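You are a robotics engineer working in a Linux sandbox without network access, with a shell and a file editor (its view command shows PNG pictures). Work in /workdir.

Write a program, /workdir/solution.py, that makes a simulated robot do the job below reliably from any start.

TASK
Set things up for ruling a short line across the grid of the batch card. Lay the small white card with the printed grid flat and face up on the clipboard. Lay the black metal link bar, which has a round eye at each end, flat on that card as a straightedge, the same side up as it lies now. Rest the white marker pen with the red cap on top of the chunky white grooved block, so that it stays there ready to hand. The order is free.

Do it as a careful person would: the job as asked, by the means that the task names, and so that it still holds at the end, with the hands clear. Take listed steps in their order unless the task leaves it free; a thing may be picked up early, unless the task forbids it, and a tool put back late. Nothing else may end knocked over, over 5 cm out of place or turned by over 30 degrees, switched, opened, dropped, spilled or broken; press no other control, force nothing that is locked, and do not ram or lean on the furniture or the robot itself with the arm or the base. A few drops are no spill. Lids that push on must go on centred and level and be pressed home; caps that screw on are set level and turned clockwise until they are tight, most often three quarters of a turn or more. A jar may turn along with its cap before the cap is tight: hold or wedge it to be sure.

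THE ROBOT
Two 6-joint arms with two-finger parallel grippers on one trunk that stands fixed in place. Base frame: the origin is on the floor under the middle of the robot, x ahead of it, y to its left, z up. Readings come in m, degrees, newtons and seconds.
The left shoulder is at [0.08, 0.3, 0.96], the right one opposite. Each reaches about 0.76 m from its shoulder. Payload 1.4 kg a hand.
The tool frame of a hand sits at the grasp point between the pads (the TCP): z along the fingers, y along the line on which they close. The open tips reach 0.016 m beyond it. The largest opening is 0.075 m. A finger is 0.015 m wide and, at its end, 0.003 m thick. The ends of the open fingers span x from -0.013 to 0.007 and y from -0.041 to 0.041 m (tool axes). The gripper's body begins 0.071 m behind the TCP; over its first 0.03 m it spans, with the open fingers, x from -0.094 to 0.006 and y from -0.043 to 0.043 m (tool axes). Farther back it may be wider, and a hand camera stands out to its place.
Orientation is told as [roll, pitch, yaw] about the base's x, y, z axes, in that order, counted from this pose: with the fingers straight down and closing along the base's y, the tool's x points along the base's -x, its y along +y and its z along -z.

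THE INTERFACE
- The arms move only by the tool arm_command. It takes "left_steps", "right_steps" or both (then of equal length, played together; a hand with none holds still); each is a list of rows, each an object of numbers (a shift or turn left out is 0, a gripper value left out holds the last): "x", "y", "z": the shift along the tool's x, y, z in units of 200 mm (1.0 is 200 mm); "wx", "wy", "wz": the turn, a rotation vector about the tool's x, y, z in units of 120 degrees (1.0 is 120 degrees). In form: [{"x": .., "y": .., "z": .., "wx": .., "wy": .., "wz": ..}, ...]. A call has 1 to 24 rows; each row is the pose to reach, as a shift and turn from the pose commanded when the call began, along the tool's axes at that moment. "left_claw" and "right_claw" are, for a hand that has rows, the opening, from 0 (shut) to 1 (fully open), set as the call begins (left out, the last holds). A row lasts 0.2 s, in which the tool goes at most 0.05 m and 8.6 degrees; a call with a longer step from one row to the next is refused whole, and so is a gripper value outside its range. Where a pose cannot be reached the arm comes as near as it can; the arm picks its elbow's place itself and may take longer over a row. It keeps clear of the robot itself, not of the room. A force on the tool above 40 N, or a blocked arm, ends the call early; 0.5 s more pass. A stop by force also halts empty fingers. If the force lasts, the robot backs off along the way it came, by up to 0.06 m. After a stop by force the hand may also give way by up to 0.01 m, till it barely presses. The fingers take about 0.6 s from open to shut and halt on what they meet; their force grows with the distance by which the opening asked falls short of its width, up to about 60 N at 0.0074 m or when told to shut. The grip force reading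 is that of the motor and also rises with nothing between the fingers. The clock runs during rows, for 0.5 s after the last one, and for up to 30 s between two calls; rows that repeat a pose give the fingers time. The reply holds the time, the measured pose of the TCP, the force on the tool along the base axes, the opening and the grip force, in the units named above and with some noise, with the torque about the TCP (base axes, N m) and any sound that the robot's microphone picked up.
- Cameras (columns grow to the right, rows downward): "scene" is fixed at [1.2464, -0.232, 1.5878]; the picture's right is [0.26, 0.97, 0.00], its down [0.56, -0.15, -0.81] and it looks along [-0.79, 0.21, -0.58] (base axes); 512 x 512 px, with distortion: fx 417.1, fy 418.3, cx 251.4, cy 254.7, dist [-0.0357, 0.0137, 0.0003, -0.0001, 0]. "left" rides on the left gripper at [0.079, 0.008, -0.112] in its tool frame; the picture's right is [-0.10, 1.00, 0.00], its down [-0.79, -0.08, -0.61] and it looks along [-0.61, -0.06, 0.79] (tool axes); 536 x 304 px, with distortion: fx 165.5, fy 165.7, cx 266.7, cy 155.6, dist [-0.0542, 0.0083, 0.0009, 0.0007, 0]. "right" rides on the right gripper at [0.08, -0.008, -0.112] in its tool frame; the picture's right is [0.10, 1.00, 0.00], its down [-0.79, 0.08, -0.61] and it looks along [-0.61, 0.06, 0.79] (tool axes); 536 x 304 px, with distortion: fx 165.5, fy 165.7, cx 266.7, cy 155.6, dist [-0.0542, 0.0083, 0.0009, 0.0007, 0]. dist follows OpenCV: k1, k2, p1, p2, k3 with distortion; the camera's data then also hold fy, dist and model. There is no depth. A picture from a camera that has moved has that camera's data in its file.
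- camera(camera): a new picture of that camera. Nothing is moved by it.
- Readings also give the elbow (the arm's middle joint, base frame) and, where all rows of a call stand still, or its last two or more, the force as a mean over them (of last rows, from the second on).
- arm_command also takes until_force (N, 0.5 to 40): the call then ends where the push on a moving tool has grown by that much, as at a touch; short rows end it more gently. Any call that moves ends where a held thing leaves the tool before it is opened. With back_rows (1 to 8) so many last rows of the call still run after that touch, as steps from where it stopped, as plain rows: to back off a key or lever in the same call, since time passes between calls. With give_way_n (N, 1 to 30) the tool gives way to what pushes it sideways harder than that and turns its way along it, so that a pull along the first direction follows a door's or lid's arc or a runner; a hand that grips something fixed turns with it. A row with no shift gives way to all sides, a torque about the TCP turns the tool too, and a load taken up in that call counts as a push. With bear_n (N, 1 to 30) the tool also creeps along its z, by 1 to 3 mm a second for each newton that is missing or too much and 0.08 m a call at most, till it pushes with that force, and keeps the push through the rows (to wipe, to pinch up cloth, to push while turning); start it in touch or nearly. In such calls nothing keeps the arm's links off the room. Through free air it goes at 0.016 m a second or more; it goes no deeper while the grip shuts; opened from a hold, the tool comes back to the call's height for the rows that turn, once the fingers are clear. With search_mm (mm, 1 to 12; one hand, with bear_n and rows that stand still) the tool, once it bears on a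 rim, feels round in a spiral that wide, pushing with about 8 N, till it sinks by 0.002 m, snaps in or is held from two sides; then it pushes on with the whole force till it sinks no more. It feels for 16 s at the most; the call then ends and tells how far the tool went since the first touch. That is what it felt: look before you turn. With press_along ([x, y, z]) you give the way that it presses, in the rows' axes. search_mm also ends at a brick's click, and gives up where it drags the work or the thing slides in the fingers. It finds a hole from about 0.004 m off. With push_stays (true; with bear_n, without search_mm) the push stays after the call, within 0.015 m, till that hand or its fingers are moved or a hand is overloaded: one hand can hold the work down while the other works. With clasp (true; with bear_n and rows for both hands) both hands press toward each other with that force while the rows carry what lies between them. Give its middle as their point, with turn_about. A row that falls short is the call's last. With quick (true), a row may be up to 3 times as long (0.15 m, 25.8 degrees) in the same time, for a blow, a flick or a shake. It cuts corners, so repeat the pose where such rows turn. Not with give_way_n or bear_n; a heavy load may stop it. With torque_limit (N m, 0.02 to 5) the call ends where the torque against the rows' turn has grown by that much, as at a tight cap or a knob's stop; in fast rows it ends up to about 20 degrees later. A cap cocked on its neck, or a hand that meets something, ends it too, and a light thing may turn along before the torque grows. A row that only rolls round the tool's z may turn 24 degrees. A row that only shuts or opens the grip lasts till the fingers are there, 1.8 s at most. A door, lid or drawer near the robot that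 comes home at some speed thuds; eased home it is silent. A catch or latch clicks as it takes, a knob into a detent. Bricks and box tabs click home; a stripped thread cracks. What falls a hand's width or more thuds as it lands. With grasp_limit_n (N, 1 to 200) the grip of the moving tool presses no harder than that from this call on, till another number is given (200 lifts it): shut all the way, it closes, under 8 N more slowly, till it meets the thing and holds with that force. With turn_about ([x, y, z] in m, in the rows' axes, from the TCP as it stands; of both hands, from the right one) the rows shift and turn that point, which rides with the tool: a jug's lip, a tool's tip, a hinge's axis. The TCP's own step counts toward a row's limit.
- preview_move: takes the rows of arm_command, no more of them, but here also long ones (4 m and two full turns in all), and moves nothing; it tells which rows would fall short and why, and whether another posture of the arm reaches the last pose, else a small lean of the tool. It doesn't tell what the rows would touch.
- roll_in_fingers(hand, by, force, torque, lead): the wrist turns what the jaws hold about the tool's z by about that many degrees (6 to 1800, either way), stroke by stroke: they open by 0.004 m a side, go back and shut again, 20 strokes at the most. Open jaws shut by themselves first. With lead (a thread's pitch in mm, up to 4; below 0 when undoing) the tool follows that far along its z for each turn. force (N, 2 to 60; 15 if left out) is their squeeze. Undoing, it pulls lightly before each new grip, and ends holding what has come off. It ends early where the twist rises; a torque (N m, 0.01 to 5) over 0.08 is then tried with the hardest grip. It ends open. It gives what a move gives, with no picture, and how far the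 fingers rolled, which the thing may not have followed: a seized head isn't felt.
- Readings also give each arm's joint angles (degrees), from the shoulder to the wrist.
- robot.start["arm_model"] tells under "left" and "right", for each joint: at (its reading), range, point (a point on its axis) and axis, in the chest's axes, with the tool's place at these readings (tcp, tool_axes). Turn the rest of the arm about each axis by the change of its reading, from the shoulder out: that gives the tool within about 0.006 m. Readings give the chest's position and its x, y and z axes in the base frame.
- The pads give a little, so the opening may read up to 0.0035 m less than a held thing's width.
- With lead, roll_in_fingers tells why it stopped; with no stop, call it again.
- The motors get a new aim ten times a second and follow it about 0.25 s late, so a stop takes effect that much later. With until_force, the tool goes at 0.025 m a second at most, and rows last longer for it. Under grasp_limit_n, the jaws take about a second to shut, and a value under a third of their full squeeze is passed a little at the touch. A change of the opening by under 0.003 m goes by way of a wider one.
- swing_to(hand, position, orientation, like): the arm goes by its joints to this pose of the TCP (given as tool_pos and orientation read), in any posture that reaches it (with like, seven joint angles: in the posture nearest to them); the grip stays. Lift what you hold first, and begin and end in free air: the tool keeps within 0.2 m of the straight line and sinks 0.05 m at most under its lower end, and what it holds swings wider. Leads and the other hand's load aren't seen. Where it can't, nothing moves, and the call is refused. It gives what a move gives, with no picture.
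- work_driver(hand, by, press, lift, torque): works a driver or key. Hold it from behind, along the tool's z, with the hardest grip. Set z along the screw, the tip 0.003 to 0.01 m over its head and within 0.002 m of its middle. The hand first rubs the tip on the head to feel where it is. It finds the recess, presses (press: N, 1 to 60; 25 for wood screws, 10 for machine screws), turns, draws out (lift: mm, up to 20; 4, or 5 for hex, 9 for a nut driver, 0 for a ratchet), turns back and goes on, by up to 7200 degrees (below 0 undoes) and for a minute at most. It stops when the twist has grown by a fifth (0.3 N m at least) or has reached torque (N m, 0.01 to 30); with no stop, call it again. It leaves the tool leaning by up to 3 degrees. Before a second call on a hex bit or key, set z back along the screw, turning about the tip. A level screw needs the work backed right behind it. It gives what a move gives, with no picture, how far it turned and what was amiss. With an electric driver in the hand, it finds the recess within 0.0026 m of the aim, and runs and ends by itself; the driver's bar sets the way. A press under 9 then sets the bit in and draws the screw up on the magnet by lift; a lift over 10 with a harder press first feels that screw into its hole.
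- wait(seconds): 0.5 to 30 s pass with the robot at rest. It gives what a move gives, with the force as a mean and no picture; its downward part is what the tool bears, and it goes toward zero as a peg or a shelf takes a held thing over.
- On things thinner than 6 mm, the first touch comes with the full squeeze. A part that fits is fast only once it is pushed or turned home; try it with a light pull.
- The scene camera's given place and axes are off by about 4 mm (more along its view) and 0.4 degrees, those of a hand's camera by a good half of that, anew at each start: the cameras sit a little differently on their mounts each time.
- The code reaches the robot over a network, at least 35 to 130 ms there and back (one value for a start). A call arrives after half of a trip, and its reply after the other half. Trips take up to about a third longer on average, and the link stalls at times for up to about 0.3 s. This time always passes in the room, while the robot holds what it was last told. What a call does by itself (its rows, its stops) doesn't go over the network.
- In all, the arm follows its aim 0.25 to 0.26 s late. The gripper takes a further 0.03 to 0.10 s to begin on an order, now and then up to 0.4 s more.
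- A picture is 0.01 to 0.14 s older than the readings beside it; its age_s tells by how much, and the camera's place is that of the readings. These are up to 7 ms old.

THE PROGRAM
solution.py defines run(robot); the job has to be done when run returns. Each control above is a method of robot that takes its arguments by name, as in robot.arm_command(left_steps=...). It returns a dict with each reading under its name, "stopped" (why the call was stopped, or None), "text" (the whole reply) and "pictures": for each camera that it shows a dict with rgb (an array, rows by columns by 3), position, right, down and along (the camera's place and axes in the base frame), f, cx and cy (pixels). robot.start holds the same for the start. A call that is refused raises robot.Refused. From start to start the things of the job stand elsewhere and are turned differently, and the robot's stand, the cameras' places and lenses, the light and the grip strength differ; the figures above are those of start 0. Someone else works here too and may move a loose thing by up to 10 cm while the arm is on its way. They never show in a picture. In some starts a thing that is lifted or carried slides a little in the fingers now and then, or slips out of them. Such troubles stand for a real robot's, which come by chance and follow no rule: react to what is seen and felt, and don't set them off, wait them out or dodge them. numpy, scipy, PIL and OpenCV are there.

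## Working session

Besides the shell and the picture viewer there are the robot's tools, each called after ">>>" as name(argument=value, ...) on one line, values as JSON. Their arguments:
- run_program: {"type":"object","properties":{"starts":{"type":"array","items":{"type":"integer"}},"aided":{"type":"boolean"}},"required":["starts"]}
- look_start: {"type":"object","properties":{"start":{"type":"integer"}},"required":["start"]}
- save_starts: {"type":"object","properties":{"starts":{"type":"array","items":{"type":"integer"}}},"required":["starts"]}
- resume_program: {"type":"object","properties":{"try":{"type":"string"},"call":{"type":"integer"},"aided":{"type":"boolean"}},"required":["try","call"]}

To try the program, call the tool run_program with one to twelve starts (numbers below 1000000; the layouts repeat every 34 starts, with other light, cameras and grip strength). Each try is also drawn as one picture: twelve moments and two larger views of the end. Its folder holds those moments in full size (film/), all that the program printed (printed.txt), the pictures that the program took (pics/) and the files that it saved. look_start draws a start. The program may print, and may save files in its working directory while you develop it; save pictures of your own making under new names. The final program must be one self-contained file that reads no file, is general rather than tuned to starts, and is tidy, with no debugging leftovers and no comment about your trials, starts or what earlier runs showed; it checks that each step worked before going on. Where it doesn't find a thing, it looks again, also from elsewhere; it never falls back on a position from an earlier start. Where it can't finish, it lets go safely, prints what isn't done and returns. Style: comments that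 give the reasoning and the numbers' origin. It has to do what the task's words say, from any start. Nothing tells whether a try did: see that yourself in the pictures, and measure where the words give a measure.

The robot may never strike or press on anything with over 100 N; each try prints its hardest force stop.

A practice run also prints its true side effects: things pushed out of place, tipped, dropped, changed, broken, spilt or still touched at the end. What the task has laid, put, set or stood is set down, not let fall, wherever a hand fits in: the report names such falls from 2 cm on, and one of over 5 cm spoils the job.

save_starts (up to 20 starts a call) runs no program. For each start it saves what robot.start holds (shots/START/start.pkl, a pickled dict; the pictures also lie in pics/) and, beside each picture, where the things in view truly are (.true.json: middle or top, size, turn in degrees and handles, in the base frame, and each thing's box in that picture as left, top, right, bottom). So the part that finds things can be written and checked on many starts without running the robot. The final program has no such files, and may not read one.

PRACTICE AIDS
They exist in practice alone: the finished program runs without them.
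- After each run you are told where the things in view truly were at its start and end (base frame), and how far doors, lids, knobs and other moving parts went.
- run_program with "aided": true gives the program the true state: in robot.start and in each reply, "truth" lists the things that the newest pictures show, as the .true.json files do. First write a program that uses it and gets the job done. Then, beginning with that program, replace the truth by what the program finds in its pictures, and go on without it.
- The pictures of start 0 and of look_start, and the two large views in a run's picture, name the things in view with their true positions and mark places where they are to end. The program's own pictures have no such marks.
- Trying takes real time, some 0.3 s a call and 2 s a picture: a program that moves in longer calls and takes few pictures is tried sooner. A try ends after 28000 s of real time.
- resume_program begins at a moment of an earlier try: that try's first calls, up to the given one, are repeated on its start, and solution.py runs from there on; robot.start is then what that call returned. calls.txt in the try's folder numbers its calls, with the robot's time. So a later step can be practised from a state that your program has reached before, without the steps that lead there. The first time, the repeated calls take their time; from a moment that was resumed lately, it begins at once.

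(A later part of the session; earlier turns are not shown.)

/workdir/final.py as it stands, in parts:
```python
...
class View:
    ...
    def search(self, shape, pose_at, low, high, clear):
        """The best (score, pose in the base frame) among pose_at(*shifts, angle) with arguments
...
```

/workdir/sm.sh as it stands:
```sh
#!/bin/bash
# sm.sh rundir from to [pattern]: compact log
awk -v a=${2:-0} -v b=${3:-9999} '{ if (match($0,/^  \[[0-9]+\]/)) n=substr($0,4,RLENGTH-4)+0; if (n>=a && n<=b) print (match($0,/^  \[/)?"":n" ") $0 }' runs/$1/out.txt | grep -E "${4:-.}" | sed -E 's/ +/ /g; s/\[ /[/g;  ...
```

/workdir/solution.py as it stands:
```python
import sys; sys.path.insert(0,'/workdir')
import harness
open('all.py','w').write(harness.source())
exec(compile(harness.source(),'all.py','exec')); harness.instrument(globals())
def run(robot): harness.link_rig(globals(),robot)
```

>>> run_program(starts=[1160,1161,1162,1163,1164,1165], aided=true)

```text
start 1160: the program ran to its end; ended at 901 s after 292 calls; force stops 0; side effects: link tipped; picture: runs/059_start1160/film.png
truly, at the start (base frame, m): index card middle [0.51, -0.315, 0.901], turned 5.0 degrees; clipboard middle [0.586, -0.012, 0.91], turned 2.0 degrees; link arm middle [0.557, 0.365, 0.907], turned 0.0 degrees; marker pen middle [0.517, 0.317, 0.909], turned -1.0 degrees; white nest block middle [0.559, 0.217, 0.935], turned 176.0 degrees; near fixture clamp middle [0.537, -0.537, 1.013], turned to 31.0 degrees (shut 0.0, open 95.0); black link arm bush middle [0.6, 0.365, 0.92], slid to 0.0 (shut 0.0, open 0.01); red tag middle [0.443, -0.095, 0.879], turned 0.0 degrees; near fixture swing stop middle [0.67, -0.413, 1.043], turned to -90.0 degrees (shut -90.0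, open 0.0); sensor lead middle [0.731, -0.5, 0.931]
truly, at the end (base frame, m): index card middle [0.556, 0.007, 0.906], turned -24.0 degrees; clipboard middle [0.582, -0.014, 0.91], turned 2.0 degrees; link arm middle [0.699, 0.196, 0.946], turned 19.0 degrees; marker pen middle [0.517, 0.317, 0.909], turned -1.0 degrees; white nest block middle [0.559, 0.222, 0.935], turned 174.0 degrees; red tag middle [0.443, -0.095, 0.879], turned 0.0 degrees; near fixture clamp middle [0.537, -0.537, 1.013], turned to 31.0 degrees (shut 0.0, open 95.0); near fixture swing stop middle [0.67, -0.413, 1.043], turned to -90.0 degrees (shut -90.0, open 0.0); round sensor connector middle [0.676, -0.177, 0.911], turned 8.0 degrees
truly, parts that move: near fixture clamp turns from 0 (shut) to 95 (open) degrees: 31 at the start, 31 to 31 on the way, 31 at the end; black link arm bush slides from 0 (shut) to 10 (open) mm: 0 at the start, 0 to 0 on the way, 0 at the end; near fixture swing stop turns from -90 (shut) to 0 (open) degrees: -90 at the start, -90 to -90 on the way, -90 at the end

start 1161: the program ran to its end; ended at 2173 s after 1010 calls; force stops 0; side effects: none; picture: runs/059_start1161/film.png
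truly, at the start (base frame, m): index card middle [0.515, -0.326, 0.901], turned -84.0 degrees; clipboard middle [0.561, -0.071, 0.91], turned -179.0 degrees; link arm middle [0.616, 0.334, 0.907], turned 5.0 degrees; marker pen middle [0.559, 0.255, 0.909], turned 1.0 degrees; white nest block middle [0.594, 0.166, 0.935], turned 172.0 degrees; near fixture clamp middle [0.537, -0.587, 1.013], turned to 31.0 degrees (shut 0.0, open 95.0); black link arm bush middle [0.659, 0.338, 0.92], slid to 0.0 (shut 0.0, open 0.01); red tag middle [0.443, -0.145, 0.879], turned 0.0 degrees; sensor lead middle [0.731, -0.55, 0.931]; round sensor connector middle [0.669, -0.253, 0.907], turned -2.0 degrees; thin grey lead middle [0.744, 0.063, 0.906]
truly, at the end (base frame, m): index card middle [0.576, -0.046, 0.906], turned -16.0 degrees; clipboard middle [0.561, -0.072, 0.91], turned -179.0 degrees; link arm middle [0.57, -0.047, 0.914], turned -15.0 degrees; marker pen middle [0.56, 0.298, 0.91], turned 5.0 degrees; white nest block middle [0.592, 0.158, 0.935], turned 176.0 degrees; black link arm bush middle [0.612, -0.058, 0.926], slid to 0.0001 (shut 0.0, open 0.01); thin grey lead middle [0.744, 0.06, 0.906]; red tag middle [0.443, -0.145, 0.879], turned 0.0 degrees; round sensor connector middle [0.671, -0.255, 0.907], turned 1.0 degrees; near fixture clamp middle [0.537, -0.587, 1.013], turned to 31.0 degrees (shut 0.0, open 95.0); white plug middle [0.836, -0.209, 0.951], turned -5.0 degrees; near fixture swing stop middle [0.67, -0.463, 1.043], turned to -90.0 degrees (shut -90.0, open 0.0)
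truly, parts that move: near fixture clamp turns from 0 (shut) to 95 (open) degrees: 31 at the start, 31 to 31 on the way, 31 at the end; black link arm bush slides from 0 (shut) to 10 (open) mm: 0 at the start, 0 to 0.1 on the way, 0.1 at the end; near fixture swing stop turns from -90 (shut) to 0 (open) degrees: -90 at the start, -90 to -90 on the way, -90 at the end

start 1162: the program ran to its end; ended at 3611 s after 1028 calls; force stops 0; side effects: link tipped; link was dropped, not set down; picture: runs/059_start1162/film.png
truly, at the start (base frame, m): index card middle [0.557, -0.265, 0.901], turned 176.0 degrees; clipboard middle [0.585, -0.012, 0.91], turned 2.0 degrees; link arm middle [0.644, 0.381, 0.907], turned -2.0 degrees; marker pen middle [0.57, 0.3, 0.909], turned 0.0 degrees; white nest block middle [0.577, 0.224, 0.935], turned 173.0 degrees; red tag middle [0.443, -0.095, 0.879], turned 0.0 degrees; near fixture clamp middle [0.537, -0.537, 1.013], turned to 31.0 degrees (shut 0.0, open 95.0); round sensor connector middle [0.681, -0.176, 0.911], turned 7.0 degrees; near fixture swing stop middle [0.67, -0.413, 1.043], turned to -90.0 degrees (shut -90.0, open 0.0); black link arm bush middle [0.687, 0.38, 0.92], slid to 0.0 (shut 0.0, open 0.01); sensor lead middle [0.731, -0.5, 0.931]
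truly, at the end (base frame, m): index card middle [0.549, 0.007, 0.906], turned 158.0 degrees; clipboard middle [0.583, -0.012, 0.91], turned 2.0 degrees; link arm middle [0.561, 0.164, 0.914], turned -6.0 degrees; marker pen middle [0.579, 0.302, 0.908], turned -6.0 degrees; white nest block middle [0.576, 0.22, 0.935], turned 173.0 degrees; red tag middle [0.443, -0.095, 0.879], turned 0.0 degrees; near fixture clamp middle [0.537, -0.537, 1.013], turned to 31.0 degrees (shut 0.0, open 95.0); black link arm bush middle [0.603, 0.147, 0.917], slid to 0.0002 (shut 0.0, open 0.01); near fixture swing stop middle [0.67, -0.413, 1.043], turned to -90.0 degrees (shut -90.0, open 0.0); round sensor connector middle [0.675, -0.18, 0.911], turned 9.0 degrees
truly, parts that move: near fixture clamp turns from 0 (shut) to 95 (open) degrees: 31 at the start, 31 to 31 on the way, 31 at the end; near fixture swing stop turns from -90 (shut) to 0 (open) degrees: -90 at the start, -90 to -90 on the way, -90 at the end; black link arm bush slides from 0 (shut) to 10 (open) mm: 0 at the start, 0 to 0.2 on the way, 0.2 at the end

start 1163: the program ran to its end; ended at 1474 s after 677 calls; force stops 0; side effects: link is still touched; picture: runs/059_start1163/film.png
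truly, at the start (base frame, m): index card middle [0.567, -0.384, 0.901], turned -160.0 degrees; clipboard middle [0.615, -0.003, 0.91], turned 1.0 degrees; link arm middle [0.726, 0.373, 0.907], turned -175.0 degrees; marker pen middle [0.637, 0.313, 0.909], turned -179.0 degrees; white nest block middle [0.634, 0.239, 0.935], turned 5.0 degrees; near fixture clamp middle [0.587, -0.537, 1.013], turned to 31.0 degrees (shut 0.0, open 95.0); black link arm bush middle [0.683, 0.369, 0.92], slid to 0.0 (shut 0.0, open 0.01); near fixture swing stop middle [0.72, -0.413, 1.043], turned to -90.0 degrees (shut -90.0, open 0.0); red tag middle [0.493, -0.095, 0.879], turned 0.0 degrees; purple nutrunner bit middle [0.546, -0.85, 0.889], turned to 0.0 degrees (shut 0.0, open 360.0); sensor lead middle [0.781, -0.5, 0.931]; thin grey lead middle [0.791, 0.12, 0.906]
truly, at the end (base frame, m): index card middle [0.595, -0.007, 0.907], turned 174.0 degrees; clipboard middle [0.626, -0.048, 0.91], turned 3.0 degrees; link arm middle [0.303, 0.331, 0.983], turned 179.0 degrees; marker pen middle [0.642, 0.314, 0.91], turned 171.0 degrees; white nest block middle [0.625, 0.253, 0.935], turned 2.0 degrees; black link arm bush middle [0.266, 0.33, 1.009], slid to 0.0 (shut 0.0, open 0.01); red tag middle [0.493, -0.095, 0.879], turned 0.0 degrees; near fixture clamp middle [0.587, -0.537, 1.013], turned to 31.0 degrees (shut 0.0, open 95.0); near fixture swing stop middle [0.72, -0.413, 1.043], turned to -90.0 degrees (shut -90.0, open 0.0)
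truly, parts that move: near fixture clamp turns from 0 (shut) to 95 (open) degrees: 31 at the start, 31 to 31 on the way, 31 at the end; black link arm bush slides from 0 (shut) to 10 (open) mm: 0 at the start, 0 to 0 on the way, 0 at the end; near fixture swing stop turns from -90 (shut) to 0 (open) degrees: -90 at the start, -90 to -90 on the way, -90 at the end; purple nutrunner bit turns from 0 (shut) to 360 (open) degrees: 0 at the start, 0 to 0 on the way, 0 at the end

start 1164: the program ran to its end; ended at 2376 s after 855 calls; force stops 0; side effects: none; picture: runs/059_start1164/film.png
truly, at the start (base frame, m): index card middle [0.575, -0.338, 0.901], turned 32.0 degrees; clipboard middle [0.636, -0.013, 0.91], turned 2.0 degrees; link arm middle [0.653, 0.348, 0.907], turned 5.0 degrees; marker pen middle [0.62, 0.3, 0.909], turned 0.0 degrees; white nest block middle [0.633, 0.212, 0.935], turned -2.0 degrees; near fixture clamp middle [0.587, -0.537, 1.013], turned to 31.0 degrees (shut 0.0, open 95.0); black link arm bush middle [0.696, 0.352, 0.92], slid to 0.0 (shut 0.0, open 0.01); near fixture swing stop middle [0.72, -0.413, 1.043], turned to -90.0 degrees (shut -90.0, open 0.0); red tag middle [0.493, -0.095, 0.879], turned 0.0 degrees; purple nutrunner bit middle [0.546, -0.85, 0.889], turned to 0.0 degrees (shut 0.0, open 360.0); sensor lead middle [0.781, -0.5, 0.931]; thin grey lead middle [0.794, 0.127, 0.906]
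truly, at the end (base frame, m): index card middle [0.569, -0.026, 0.906], turned 136.0 degrees; clipboard middle [0.634, -0.013, 0.91], turned 2.0 degrees; link arm middle [0.564, -0.018, 0.914], turned -45.0 degrees; marker pen middle [0.622, 0.339, 0.908], turned -3.0 degrees; white nest block middle [0.635, 0.215, 0.935], turned -3.0 degrees; black link arm bush middle [0.595, -0.048, 0.927], slid to 0.0 (shut 0.0, open 0.01); red tag middle [0.493, -0.095, 0.879], turned 0.0 degrees; thin grey lead middle [0.791, 0.122, 0.906]; round sensor connector middle [0.728, -0.185, 0.91], turned 7.0 degrees; near fixture clamp middle [0.587, -0.537, 1.013], turned to 31.0 degrees (shut 0.0, open 95.0); white plug middle [0.886, -0.159, 0.951], turned -5.0 degrees; near fixture swing stop middle [0.72, -0.413, 1.043], turned to -90.0 degrees (shut -90.0, open 0.0)
truly, parts that move: near fixture clamp turns from 0 (shut) to 95 (open) degrees: 31 at the start, 31 to 31 on the way, 31 at the end; black link arm bush slides from 0 (shut) to 10 (open) mm: 0 at the start, 0 to 0 on the way, 0 at the end; near fixture swing stop turns from -90 (shut) to 0 (open) degrees: -90 at the start, -90 to -90 on the way, -90 at the end; purple nutrunner bit turns from 0 (shut) to 360 (open) degrees: 0 at the start, 0 to 0 on the way, 0 at the end

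start 1165: the program ran to its end; ended at 1259 s after 657 calls; force stops 0; side effects: none; picture: runs/059_start1165/film.png
truly, at the start (base frame, m): index card middle [0.578, -0.349, 0.901], turned 47.0 degrees; clipboard middle [0.636, -0.013, 0.91], turned 2.0 degrees; link arm middle [0.562, 0.357, 0.907], turned 11.0 degrees; marker pen middle [0.717, 0.363, 0.909], turned -138.0 degrees; white nest block middle [0.647, 0.223, 0.935], turned -1.0 degrees; black link arm bush middle [0.604, 0.366, 0.92], slid to 0.0 (shut 0.0, open 0.01); near fixture clamp middle [0.587, -0.537, 1.013], turned to 31.0 degrees (shut 0.0, open 95.0); near fixture swing stop middle [0.72, -0.413, 1.043], turned to -90.0 degrees (shut -90.0, open 0.0); red tag middle [0.493, -0.095, 0.879], turned 0.0 degrees; purple nutrunner bit middle [0.546, -0.85, 0.889], turned to 0.0 degrees (shut 0.0, open 360.0); sensor lead middle [0.781, -0.5, 0.931]; thin grey lead middle [0.794, 0.124, 0.906]
truly, at the end (base frame, m): index card middle [0.593, 0.001, 0.906], turned 129.0 degrees; clipboard middle [0.633, -0.018, 0.91], turned 1.0 degrees; link arm middle [0.596, 0.001, 0.914], turned -51.0 degrees; marker pen middle [0.634, 0.337, 0.909], turned 174.0 degrees; white nest block middle [0.647, 0.218, 0.935], turned 2.0 degrees; black link arm bush middle [0.623, -0.033, 0.927], slid to 0.0 (shut 0.0, open 0.01); red tag middle [0.493, -0.095, 0.879], turned 0.0 degrees; thin grey lead middle [0.792, 0.114, 0.906]; round sensor connector middle [0.726, -0.197, 0.91], turned 5.0 degrees; near fixture clamp middle [0.587, -0.537, 1.013], turned to 31.0 degrees (shut 0.0, open 95.0); white plug middle [0.886, -0.159, 0.951], turned -5.0 degrees; near fixture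 swing stop middle [0.72, -0.413, 1.043], turned to -90.0 degrees (shut -90.0, open 0.0)
truly, parts that move: black link arm bush slides from 0 (shut) to 10 (open) mm: 0 at the start, 0 to 0 on the way, 0 at the end; near fixture clamp turns from 0 (shut) to 95 (open) degrees: 31 at the start, 31 to 31 on the way, 31 at the end; near fixture swing stop turns from -90 (shut) to 0 (open) degrees: -90 at the start, -90 to -90 on the way, -90 at the end; purple nutrunner bit turns from 0 (shut) to 360 (open) degrees: 0 at the start, 0 to 0 on the way, 0 at the end
```

```bash
cd /workdir && cp final.py solution.py; cat > rg.sh <<'E'
#!/bin/bash
# rg.sh rundir : compact story of a link test
awk '{ if (match($0,/^  \[[0-9]+\]/)) n=substr($0,4,RLENGTH-4); print n" "$0 }' runs/$1/out.txt | grep -E "CYCLE|RESULT|   side|   trace|^[0-9]+ pick link|lost|stopped|  drag " | sed -E 's/ +/ /g; s/^([0-9]+) CYCLE.*/\n#\1/; s/link, bush //; s/^([0-9]+) side (\w+) .*link=\[0\.([0-9]+), (-?)0\.([0-9]+), 0\.([0-9]+)\] y.* t([0-9]+)/\1:\2=\7@\4\5,\6/; s/^[0-9]+ pick (\w+) ([0-9]+)\.?[0-9]* (.).*/p\2\3/; s/^[0-9]+ trace ([0-9.]+).*/TR\1/; s/.*lost.*/LOST/; s/.* drag .*/drag/; s/^[0-9]+ RESULT (.{4,22}).*link=.*/=> \1/' | tr '\n' ' ' | sed 's/ #/\n#/g'; echo
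E
chmod +x rg.sh; for s in 1160 1161 1162 1163 1164 1165; do echo -n "== $s"; ./rg.sh 059_start$s; done
```

```text
== 1160
#62 p0f TR0.64 135:down=106@16,917 p20f 166:left=115@163,916 p21f 178 [178] 534s lay_rod/pick_up/grip n4 [514.7 157.2 920.8] lead [0. 0. 0.] 0.0 F [-2 0 4] w 22.9 0.1 stopped in row 4 (left hand): the held thing left the tool; the commanded pose is now the measured one stopped in row 4 (left hand): the held thing left the tool; the commanded pose is now the measured one => None  
#222 p0f p7f LOST 245 [245] 655s travel/move n11 [602.7 86.2 982.1] lead [0. 0. 0.] 0.0 F [-5 3 -3] w 0.2 40.3 stopped in row 11 (left hand): the held thing left the tool; the commanded pose is now the measured one stopped in row 11 (left hand): the held thing left the tool; the commanded pose is now the measured one TR0.75 291:down=90@196,946 p764238f => it lies where the hand 
== 1161
#59 p0f 110:down=89@083,944 p18f 139:left=89@083,944 p6f 174:down=90@-022,922 p1f 213:down=173@-052,922 p1f LOST 227 [227] 508s travel/move n15 [526.1 -48.1 951.7] lead [0. 0. 0.] 0.0 F [0 1 0] w 0.0 0.0 stopped in row 8 (left hand): the held thing left the tool; the commanded pose is now the measured one stopped in row 8 (left hand): the held thing left the tool; the commanded pose is now the measured one 242:down=173@-073,921 p1f 258:down=173@-073,921 p1f LOST 272 [272] 608s travel/move n14 [534.4 -67.5 946.9] lead [0. 0. 0.] 0.0 F [-4 4 -2] w 0.0 4.9 stopped in row 6 (left hand): the held thing left the tool; the commanded pose is now the measured one stopped in row 6 (left hand): the held thing left the tool; the commanded pose is now the measured one 287:down=175@-091,92 p2f 325:down=90@-05,922 p1f => None  
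#370 p0f p3f LOST 401 [401] 865s pick_up/move n7 [ 534.7 207.8 1011.8] lead [0. 0. 0.] 0.0 F [ 0 -1 1] w 0.0 40.4 stopped in row 7 (left hand): the held thing left the tool; the commanded pose is now the measured one stopped in row 7 (left hand): the held thing left the tool; the commanded pose is now the measured one TR0.7 444:down=90@293,914 p3f 482:down=174@-04,92 p1f 521:link=121@-025,923 p1f 553:down=90@0,922 p1f 569:down=90@0,922 p1f => None  
#618 p1f 655:link=0@228,907 p27f drag drag drag p10f LOST 687 [687] 1585s pick_up/move n9 [551.9 243.9 944. ] lead [0. 0. 0.] 0.0 F [-3 0 0] w 6.2 0.1 stopped in row 9 (left hand): the held thing left the tool; the commanded pose is now the measured one stopped in row 9 (left hand): the held thing left the tool; the commanded pose is now the measured one p9f => None  LOST 730 [730] 1661s travel/move n16 [ 576.7 121.2 1021.4] lead [0. 0. 0.] 0.0 F [-5 0 -2] w 0.4 40.2 stopped in row 11 (left hand): the held thing left the tool; the commanded pose is now the measured one stopped in row 11 (left hand): the held thing left the tool; the commanded pose is now the measured one 
#732 p0f => None  
#781 p4f 814:link=0@241,907 p4f LOST 829 [829] 1842s pick_up/move n9 [575.1 242.6 938.3] lead [0. 0. 0.] 0.0 F [0 1 0] w 4.1 0.1 stopped in row 8 (left hand): the held thing left the tool; the commanded pose is now the measured one stopped in row 8 (left hand): the held thing left the tool; the commanded pose is now the measured one p5f LOST 848 [848] 1875s travel/move n15 [568.3 13.4 957.6] lead [0. 0. 0.] 0.0 F [10 -5 2] w 8.8 0.0 stopped in row 13 (left hand): the held thing left the tool; the commanded pose is now the measured one stopped in row 13 (left hand): the held thing left the tool; the commanded pose is now the measured one p2f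 => None  
#935 p4f p2f LOST 976 [976] 2118s travel/move n16 [577.1 5.2 956.2] lead [0. 0. 0.] 0.0 F [ 9 -6 3] w 8.1 0.0 stopped in row 13 (left hand): the held thing left the tool; the commanded pose is now the measured one stopped in row 13 (left hand): the held thing left the tool; the commanded pose is now the measured one p0f => None  
== 1162
#65 p0f 134:down=90@269,914 p56f 151:down=90@269,914 p57f 171:down=90@268,914 p70f 206:down=90@275,914 p41f 243:down=90@042,921 p2f 277:down=173@028,921 p1f 312:down=121@006,923 p1f => None  
#373 396:link=21@359,92 p0f 423:link=21@362,919 p1f p14f 460:link=90@163,914 p3f TR0.8 520:left=90@163,914 p105h TR0.79 587:left=90@163,914 p122f TR0.79 654:left=90@163,914 p140f TR0.79 721:left=90@163,914 p125f TR0.79 788:left=90@163,914 p23f TR0.78 855:left=90@163,914 p122f TR0.78 922:down=90@163,914 p36f 945:down=90@163,914 p15f 987:down=90@164,914 p56f 1016:down=90@164,914 p24f => it cannot be got to st 
== 1163
#58 p7f 101:link=0@357,907 p1f LOST 110 [110] 228s pick_up/move n9 [644. 358.3 962.8] lead [0. 0. 0.] 0.0 F [-1 -1 0] w 0.9 0.1 stopped in row 9 (left hand): the held thing left the tool; the commanded pose is now the measured one stopped in row 9 (left hand): the held thing left the tool; the commanded pose is now the measured one p2f => None  
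#163 p0f p0f => None  
#234 p0f p5f LOST 266 [266] 492s travel/move n14 [ 569. 176.2 1003.9] lead [0. 0. 0.] 0.0 F [-1 1 -2] w 0.8 0.0 stopped in row 10 (left hand): the held thing left the tool; the commanded pose is now the measured one stopped in row 10 (left hand): the held thing left the tool; the commanded pose is now the measured one p5f => None  
#329 p12f LOST 346 [346] 629s pick_up/move n10 [684.3 363.8 954.7] lead [0. 0. 0.] 0.0 F [6 2 1] w 0.4 0.1 stopped in row 10 (left hand): the held thing left the tool; the commanded pose is now the measured one stopped in row 10 (left hand): the held thing left the tool; the commanded pose is now the measured one p0f 401:down=90@159,924 p22f p22f LOST 442 [442] 922s pick_up/move n9 [650.8 170.9 957.4] lead [0. 0. 0.] 0.0 F [ 1 -1 1] w 0.1 2.8 stopped in row 9 (left hand): the held thing left the tool; the commanded pose is now the measured one stopped in row 9 (left hand): the held thing left the tool; the commanded pose is now the measured one 455:link=13@161,91 p20f LOST 466 [466] 975s pick_up/move n9 [641.8 173.5 965.1] lead [0. 0. 0.] 0.0 F [10 -4 3] w 0.0 28.9 stopped in row 9 (left hand): the held thing left the tool; the commanded pose is now the measured one stopped in row 9 (left hand): the held thing left the tool; the commanded pose is now the measured one 479:link=4@142,91 p3f 504:down=4@144,91 p5f 531:link=4@144,91 p6f 555:link=4@144,91 p8f 579:down=4@144,91 p13f 607:link=0@153,907 p14f 632:link=0@151,907 p14f 648:down=0@151,907 p17f 664:link=0@151,907 p8f => it cannot be got to st 
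== 1164
#64 p3f TR0.55 137:right=90@151,954 p20f 169:down=90@151,954 p16f TR0.6 228:left=74@152,952 p24f TR0.69 290:down=91@133,937 p22f 319:down=90@115,918 p8f => None  
#366 p0f p0f p23f drag drag drag drag drag drag drag drag drag drag drag drag p0f => None  
#455 p0f TR0.59 538:down=90@287,914 p7f 574:down=173@0,921 p2f 611:down=121@-001,923 p1f => None  
#659 p4f 691:left=87@211,973 p16f => None  
#736 p4f p4f => None  
#800 p4f p2f 855:link=0@-018,914 => None  
== 1165
#62 p0f p8h p0f 152:down=90@15,914 p6f 189:down=173@002,921 p1f 227:down=90@-014,922 p1f => None  
#277 p0f 314:link=0@297,907 p11h p13f => None  
#395 p4f p4f => None  
#464 p4f p3f => None  
#533 p11f 566:link=18@214,97 p24f => None  
#610 p4f p5f => None  
```

```bash
cd /workdir && sed -i 's/|lost|stopped|/|lost|/' rg.sh; ./sm.sh 059_start1163 664 680 'pick|travel|TRUE' | cut -c1-130; cat > sd.py <<'E'
import re,glob,numpy as np,collections
np.set_printoptions(precision=0,suppress=True)
G=collections.defaultdict(list)
for f in glob.glob('runs/059_*/out.txt'):
    for l in open(f):
        m=re.search(r'side .*?(\[\[.*\]\]) link=(\[.*\]) y(-?\d+) t(\d+)',l)
        if m: G[int(round(int(m[4])/30)*30)].append(np.array(eval(m[1])))
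for k in sorted(G): a=np.array(G[k]); m=a.mean(2); print(k,len(a),'up',a[:,0].mean(0),'edge',a[:,1:3].max(1).mean(0),'down',a[:,3].mean(0),'edge-down',np.sort(m[:,1:3].max(1)-m[:,3]))
E
python sd.py
```

```text
664 pick link 8 final_places [0 -2 18] -10 36.0
 [665] 1452s travel/move n11 [593 149 973] lead [0 -1 5] 1 F [6 -2 2] w 54 0 
 [670] 1459s pick_up/touch_down n7 [591 145 944] lead [0 -0 -5] 0 F [5 -1 2] w 54 0 
 [671] 1460s pick_up/touch_down n1 [591 147 938] lead [0 -0 -4] 0 F [-3 1 0] w 54 0 
 [672] 1464s pick_up/take/grip n4 [591 146 933] lead [0 -0 0] 0 F [2 -1 0] w 0 4 
 [673] 1465s pick_up/ease_off n1 [588 147 928] lead [2 -1 4] 0 F [-8 3 -4] w 0 4 
 [674] 1467s pick_up/take/grip n4 [588 147 929] lead [2 -1 4] 0 F [-4 2 -1] w 0 4 
 [675] 1468s pick_up/grip n4 [589 147 931] lead [2 -1 1] 0 F [-6 0 -1] w 8 0 
 [676] 1470s pick_up/move n7 [591 148 975] lead [3 -0 2] 0 F [-9 1 -3] w 8 0 
 [677] 1474s travel/move n15 [301 330 1008] lead [-1 -0 1] 0 F [4 -2 2] w 8 0 
```

```bash
cd /workdir && ls && wc -l src/* solution.py && diff solution.py final.py && echo same
```

```text
__pycache__
b0.py
ba.py
bench.py
bench2.py
bench3.py
bf.py
bf2.py
build.py
cyc.sh
cz.py
dev.py
devblind.py
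devdrop.py
devlink.py
devsol.py
e.py
e1.py
e2.py
e3.py
e4.py
ed.py
ef.py
fin.sh
final.py
fitl.py
fl.py
fl2.py
fm.py
fp.py
ft.py
gf.py
gs.py
harness.py
head.txt
ins.py
jl.py
jo.py
k0.py
kin.py
lay.py
mkdl.py
mkds.py
mkds2.py
mkdsb.py
mont.py
mv.py
nb.py
ov.py
pics
pics.py
pv.py
rep.py
rep2.py
rep3.py
res.py
rg.sh
rp.py
runs
sd.py
shots
show.py
sl.py
slide.py
sm.sh
solution.py
src
st.py
start0
sv.py
t.py
t1.py
t10.py
t11.py
t12.py
t13.py
t2.py
t3.py
t4.py
t5.py
t6.py
t7.py
t8.py
t9.py
tr.py
tr2.py
tt.py
u.py
v
views.py
x1.txt
z.py
zl.py
zo.py
zoom.py
   140 src/a_geom.py
   212 src/b_shapes.py
   140 src/c_view.py
   382 src/d_world.py
   199 src/e_arm.py
   373 src/f_job.py
   128 src/g_rods.py
   236 src/h_run.py
  1799 solution.py
  3609 total
same
```

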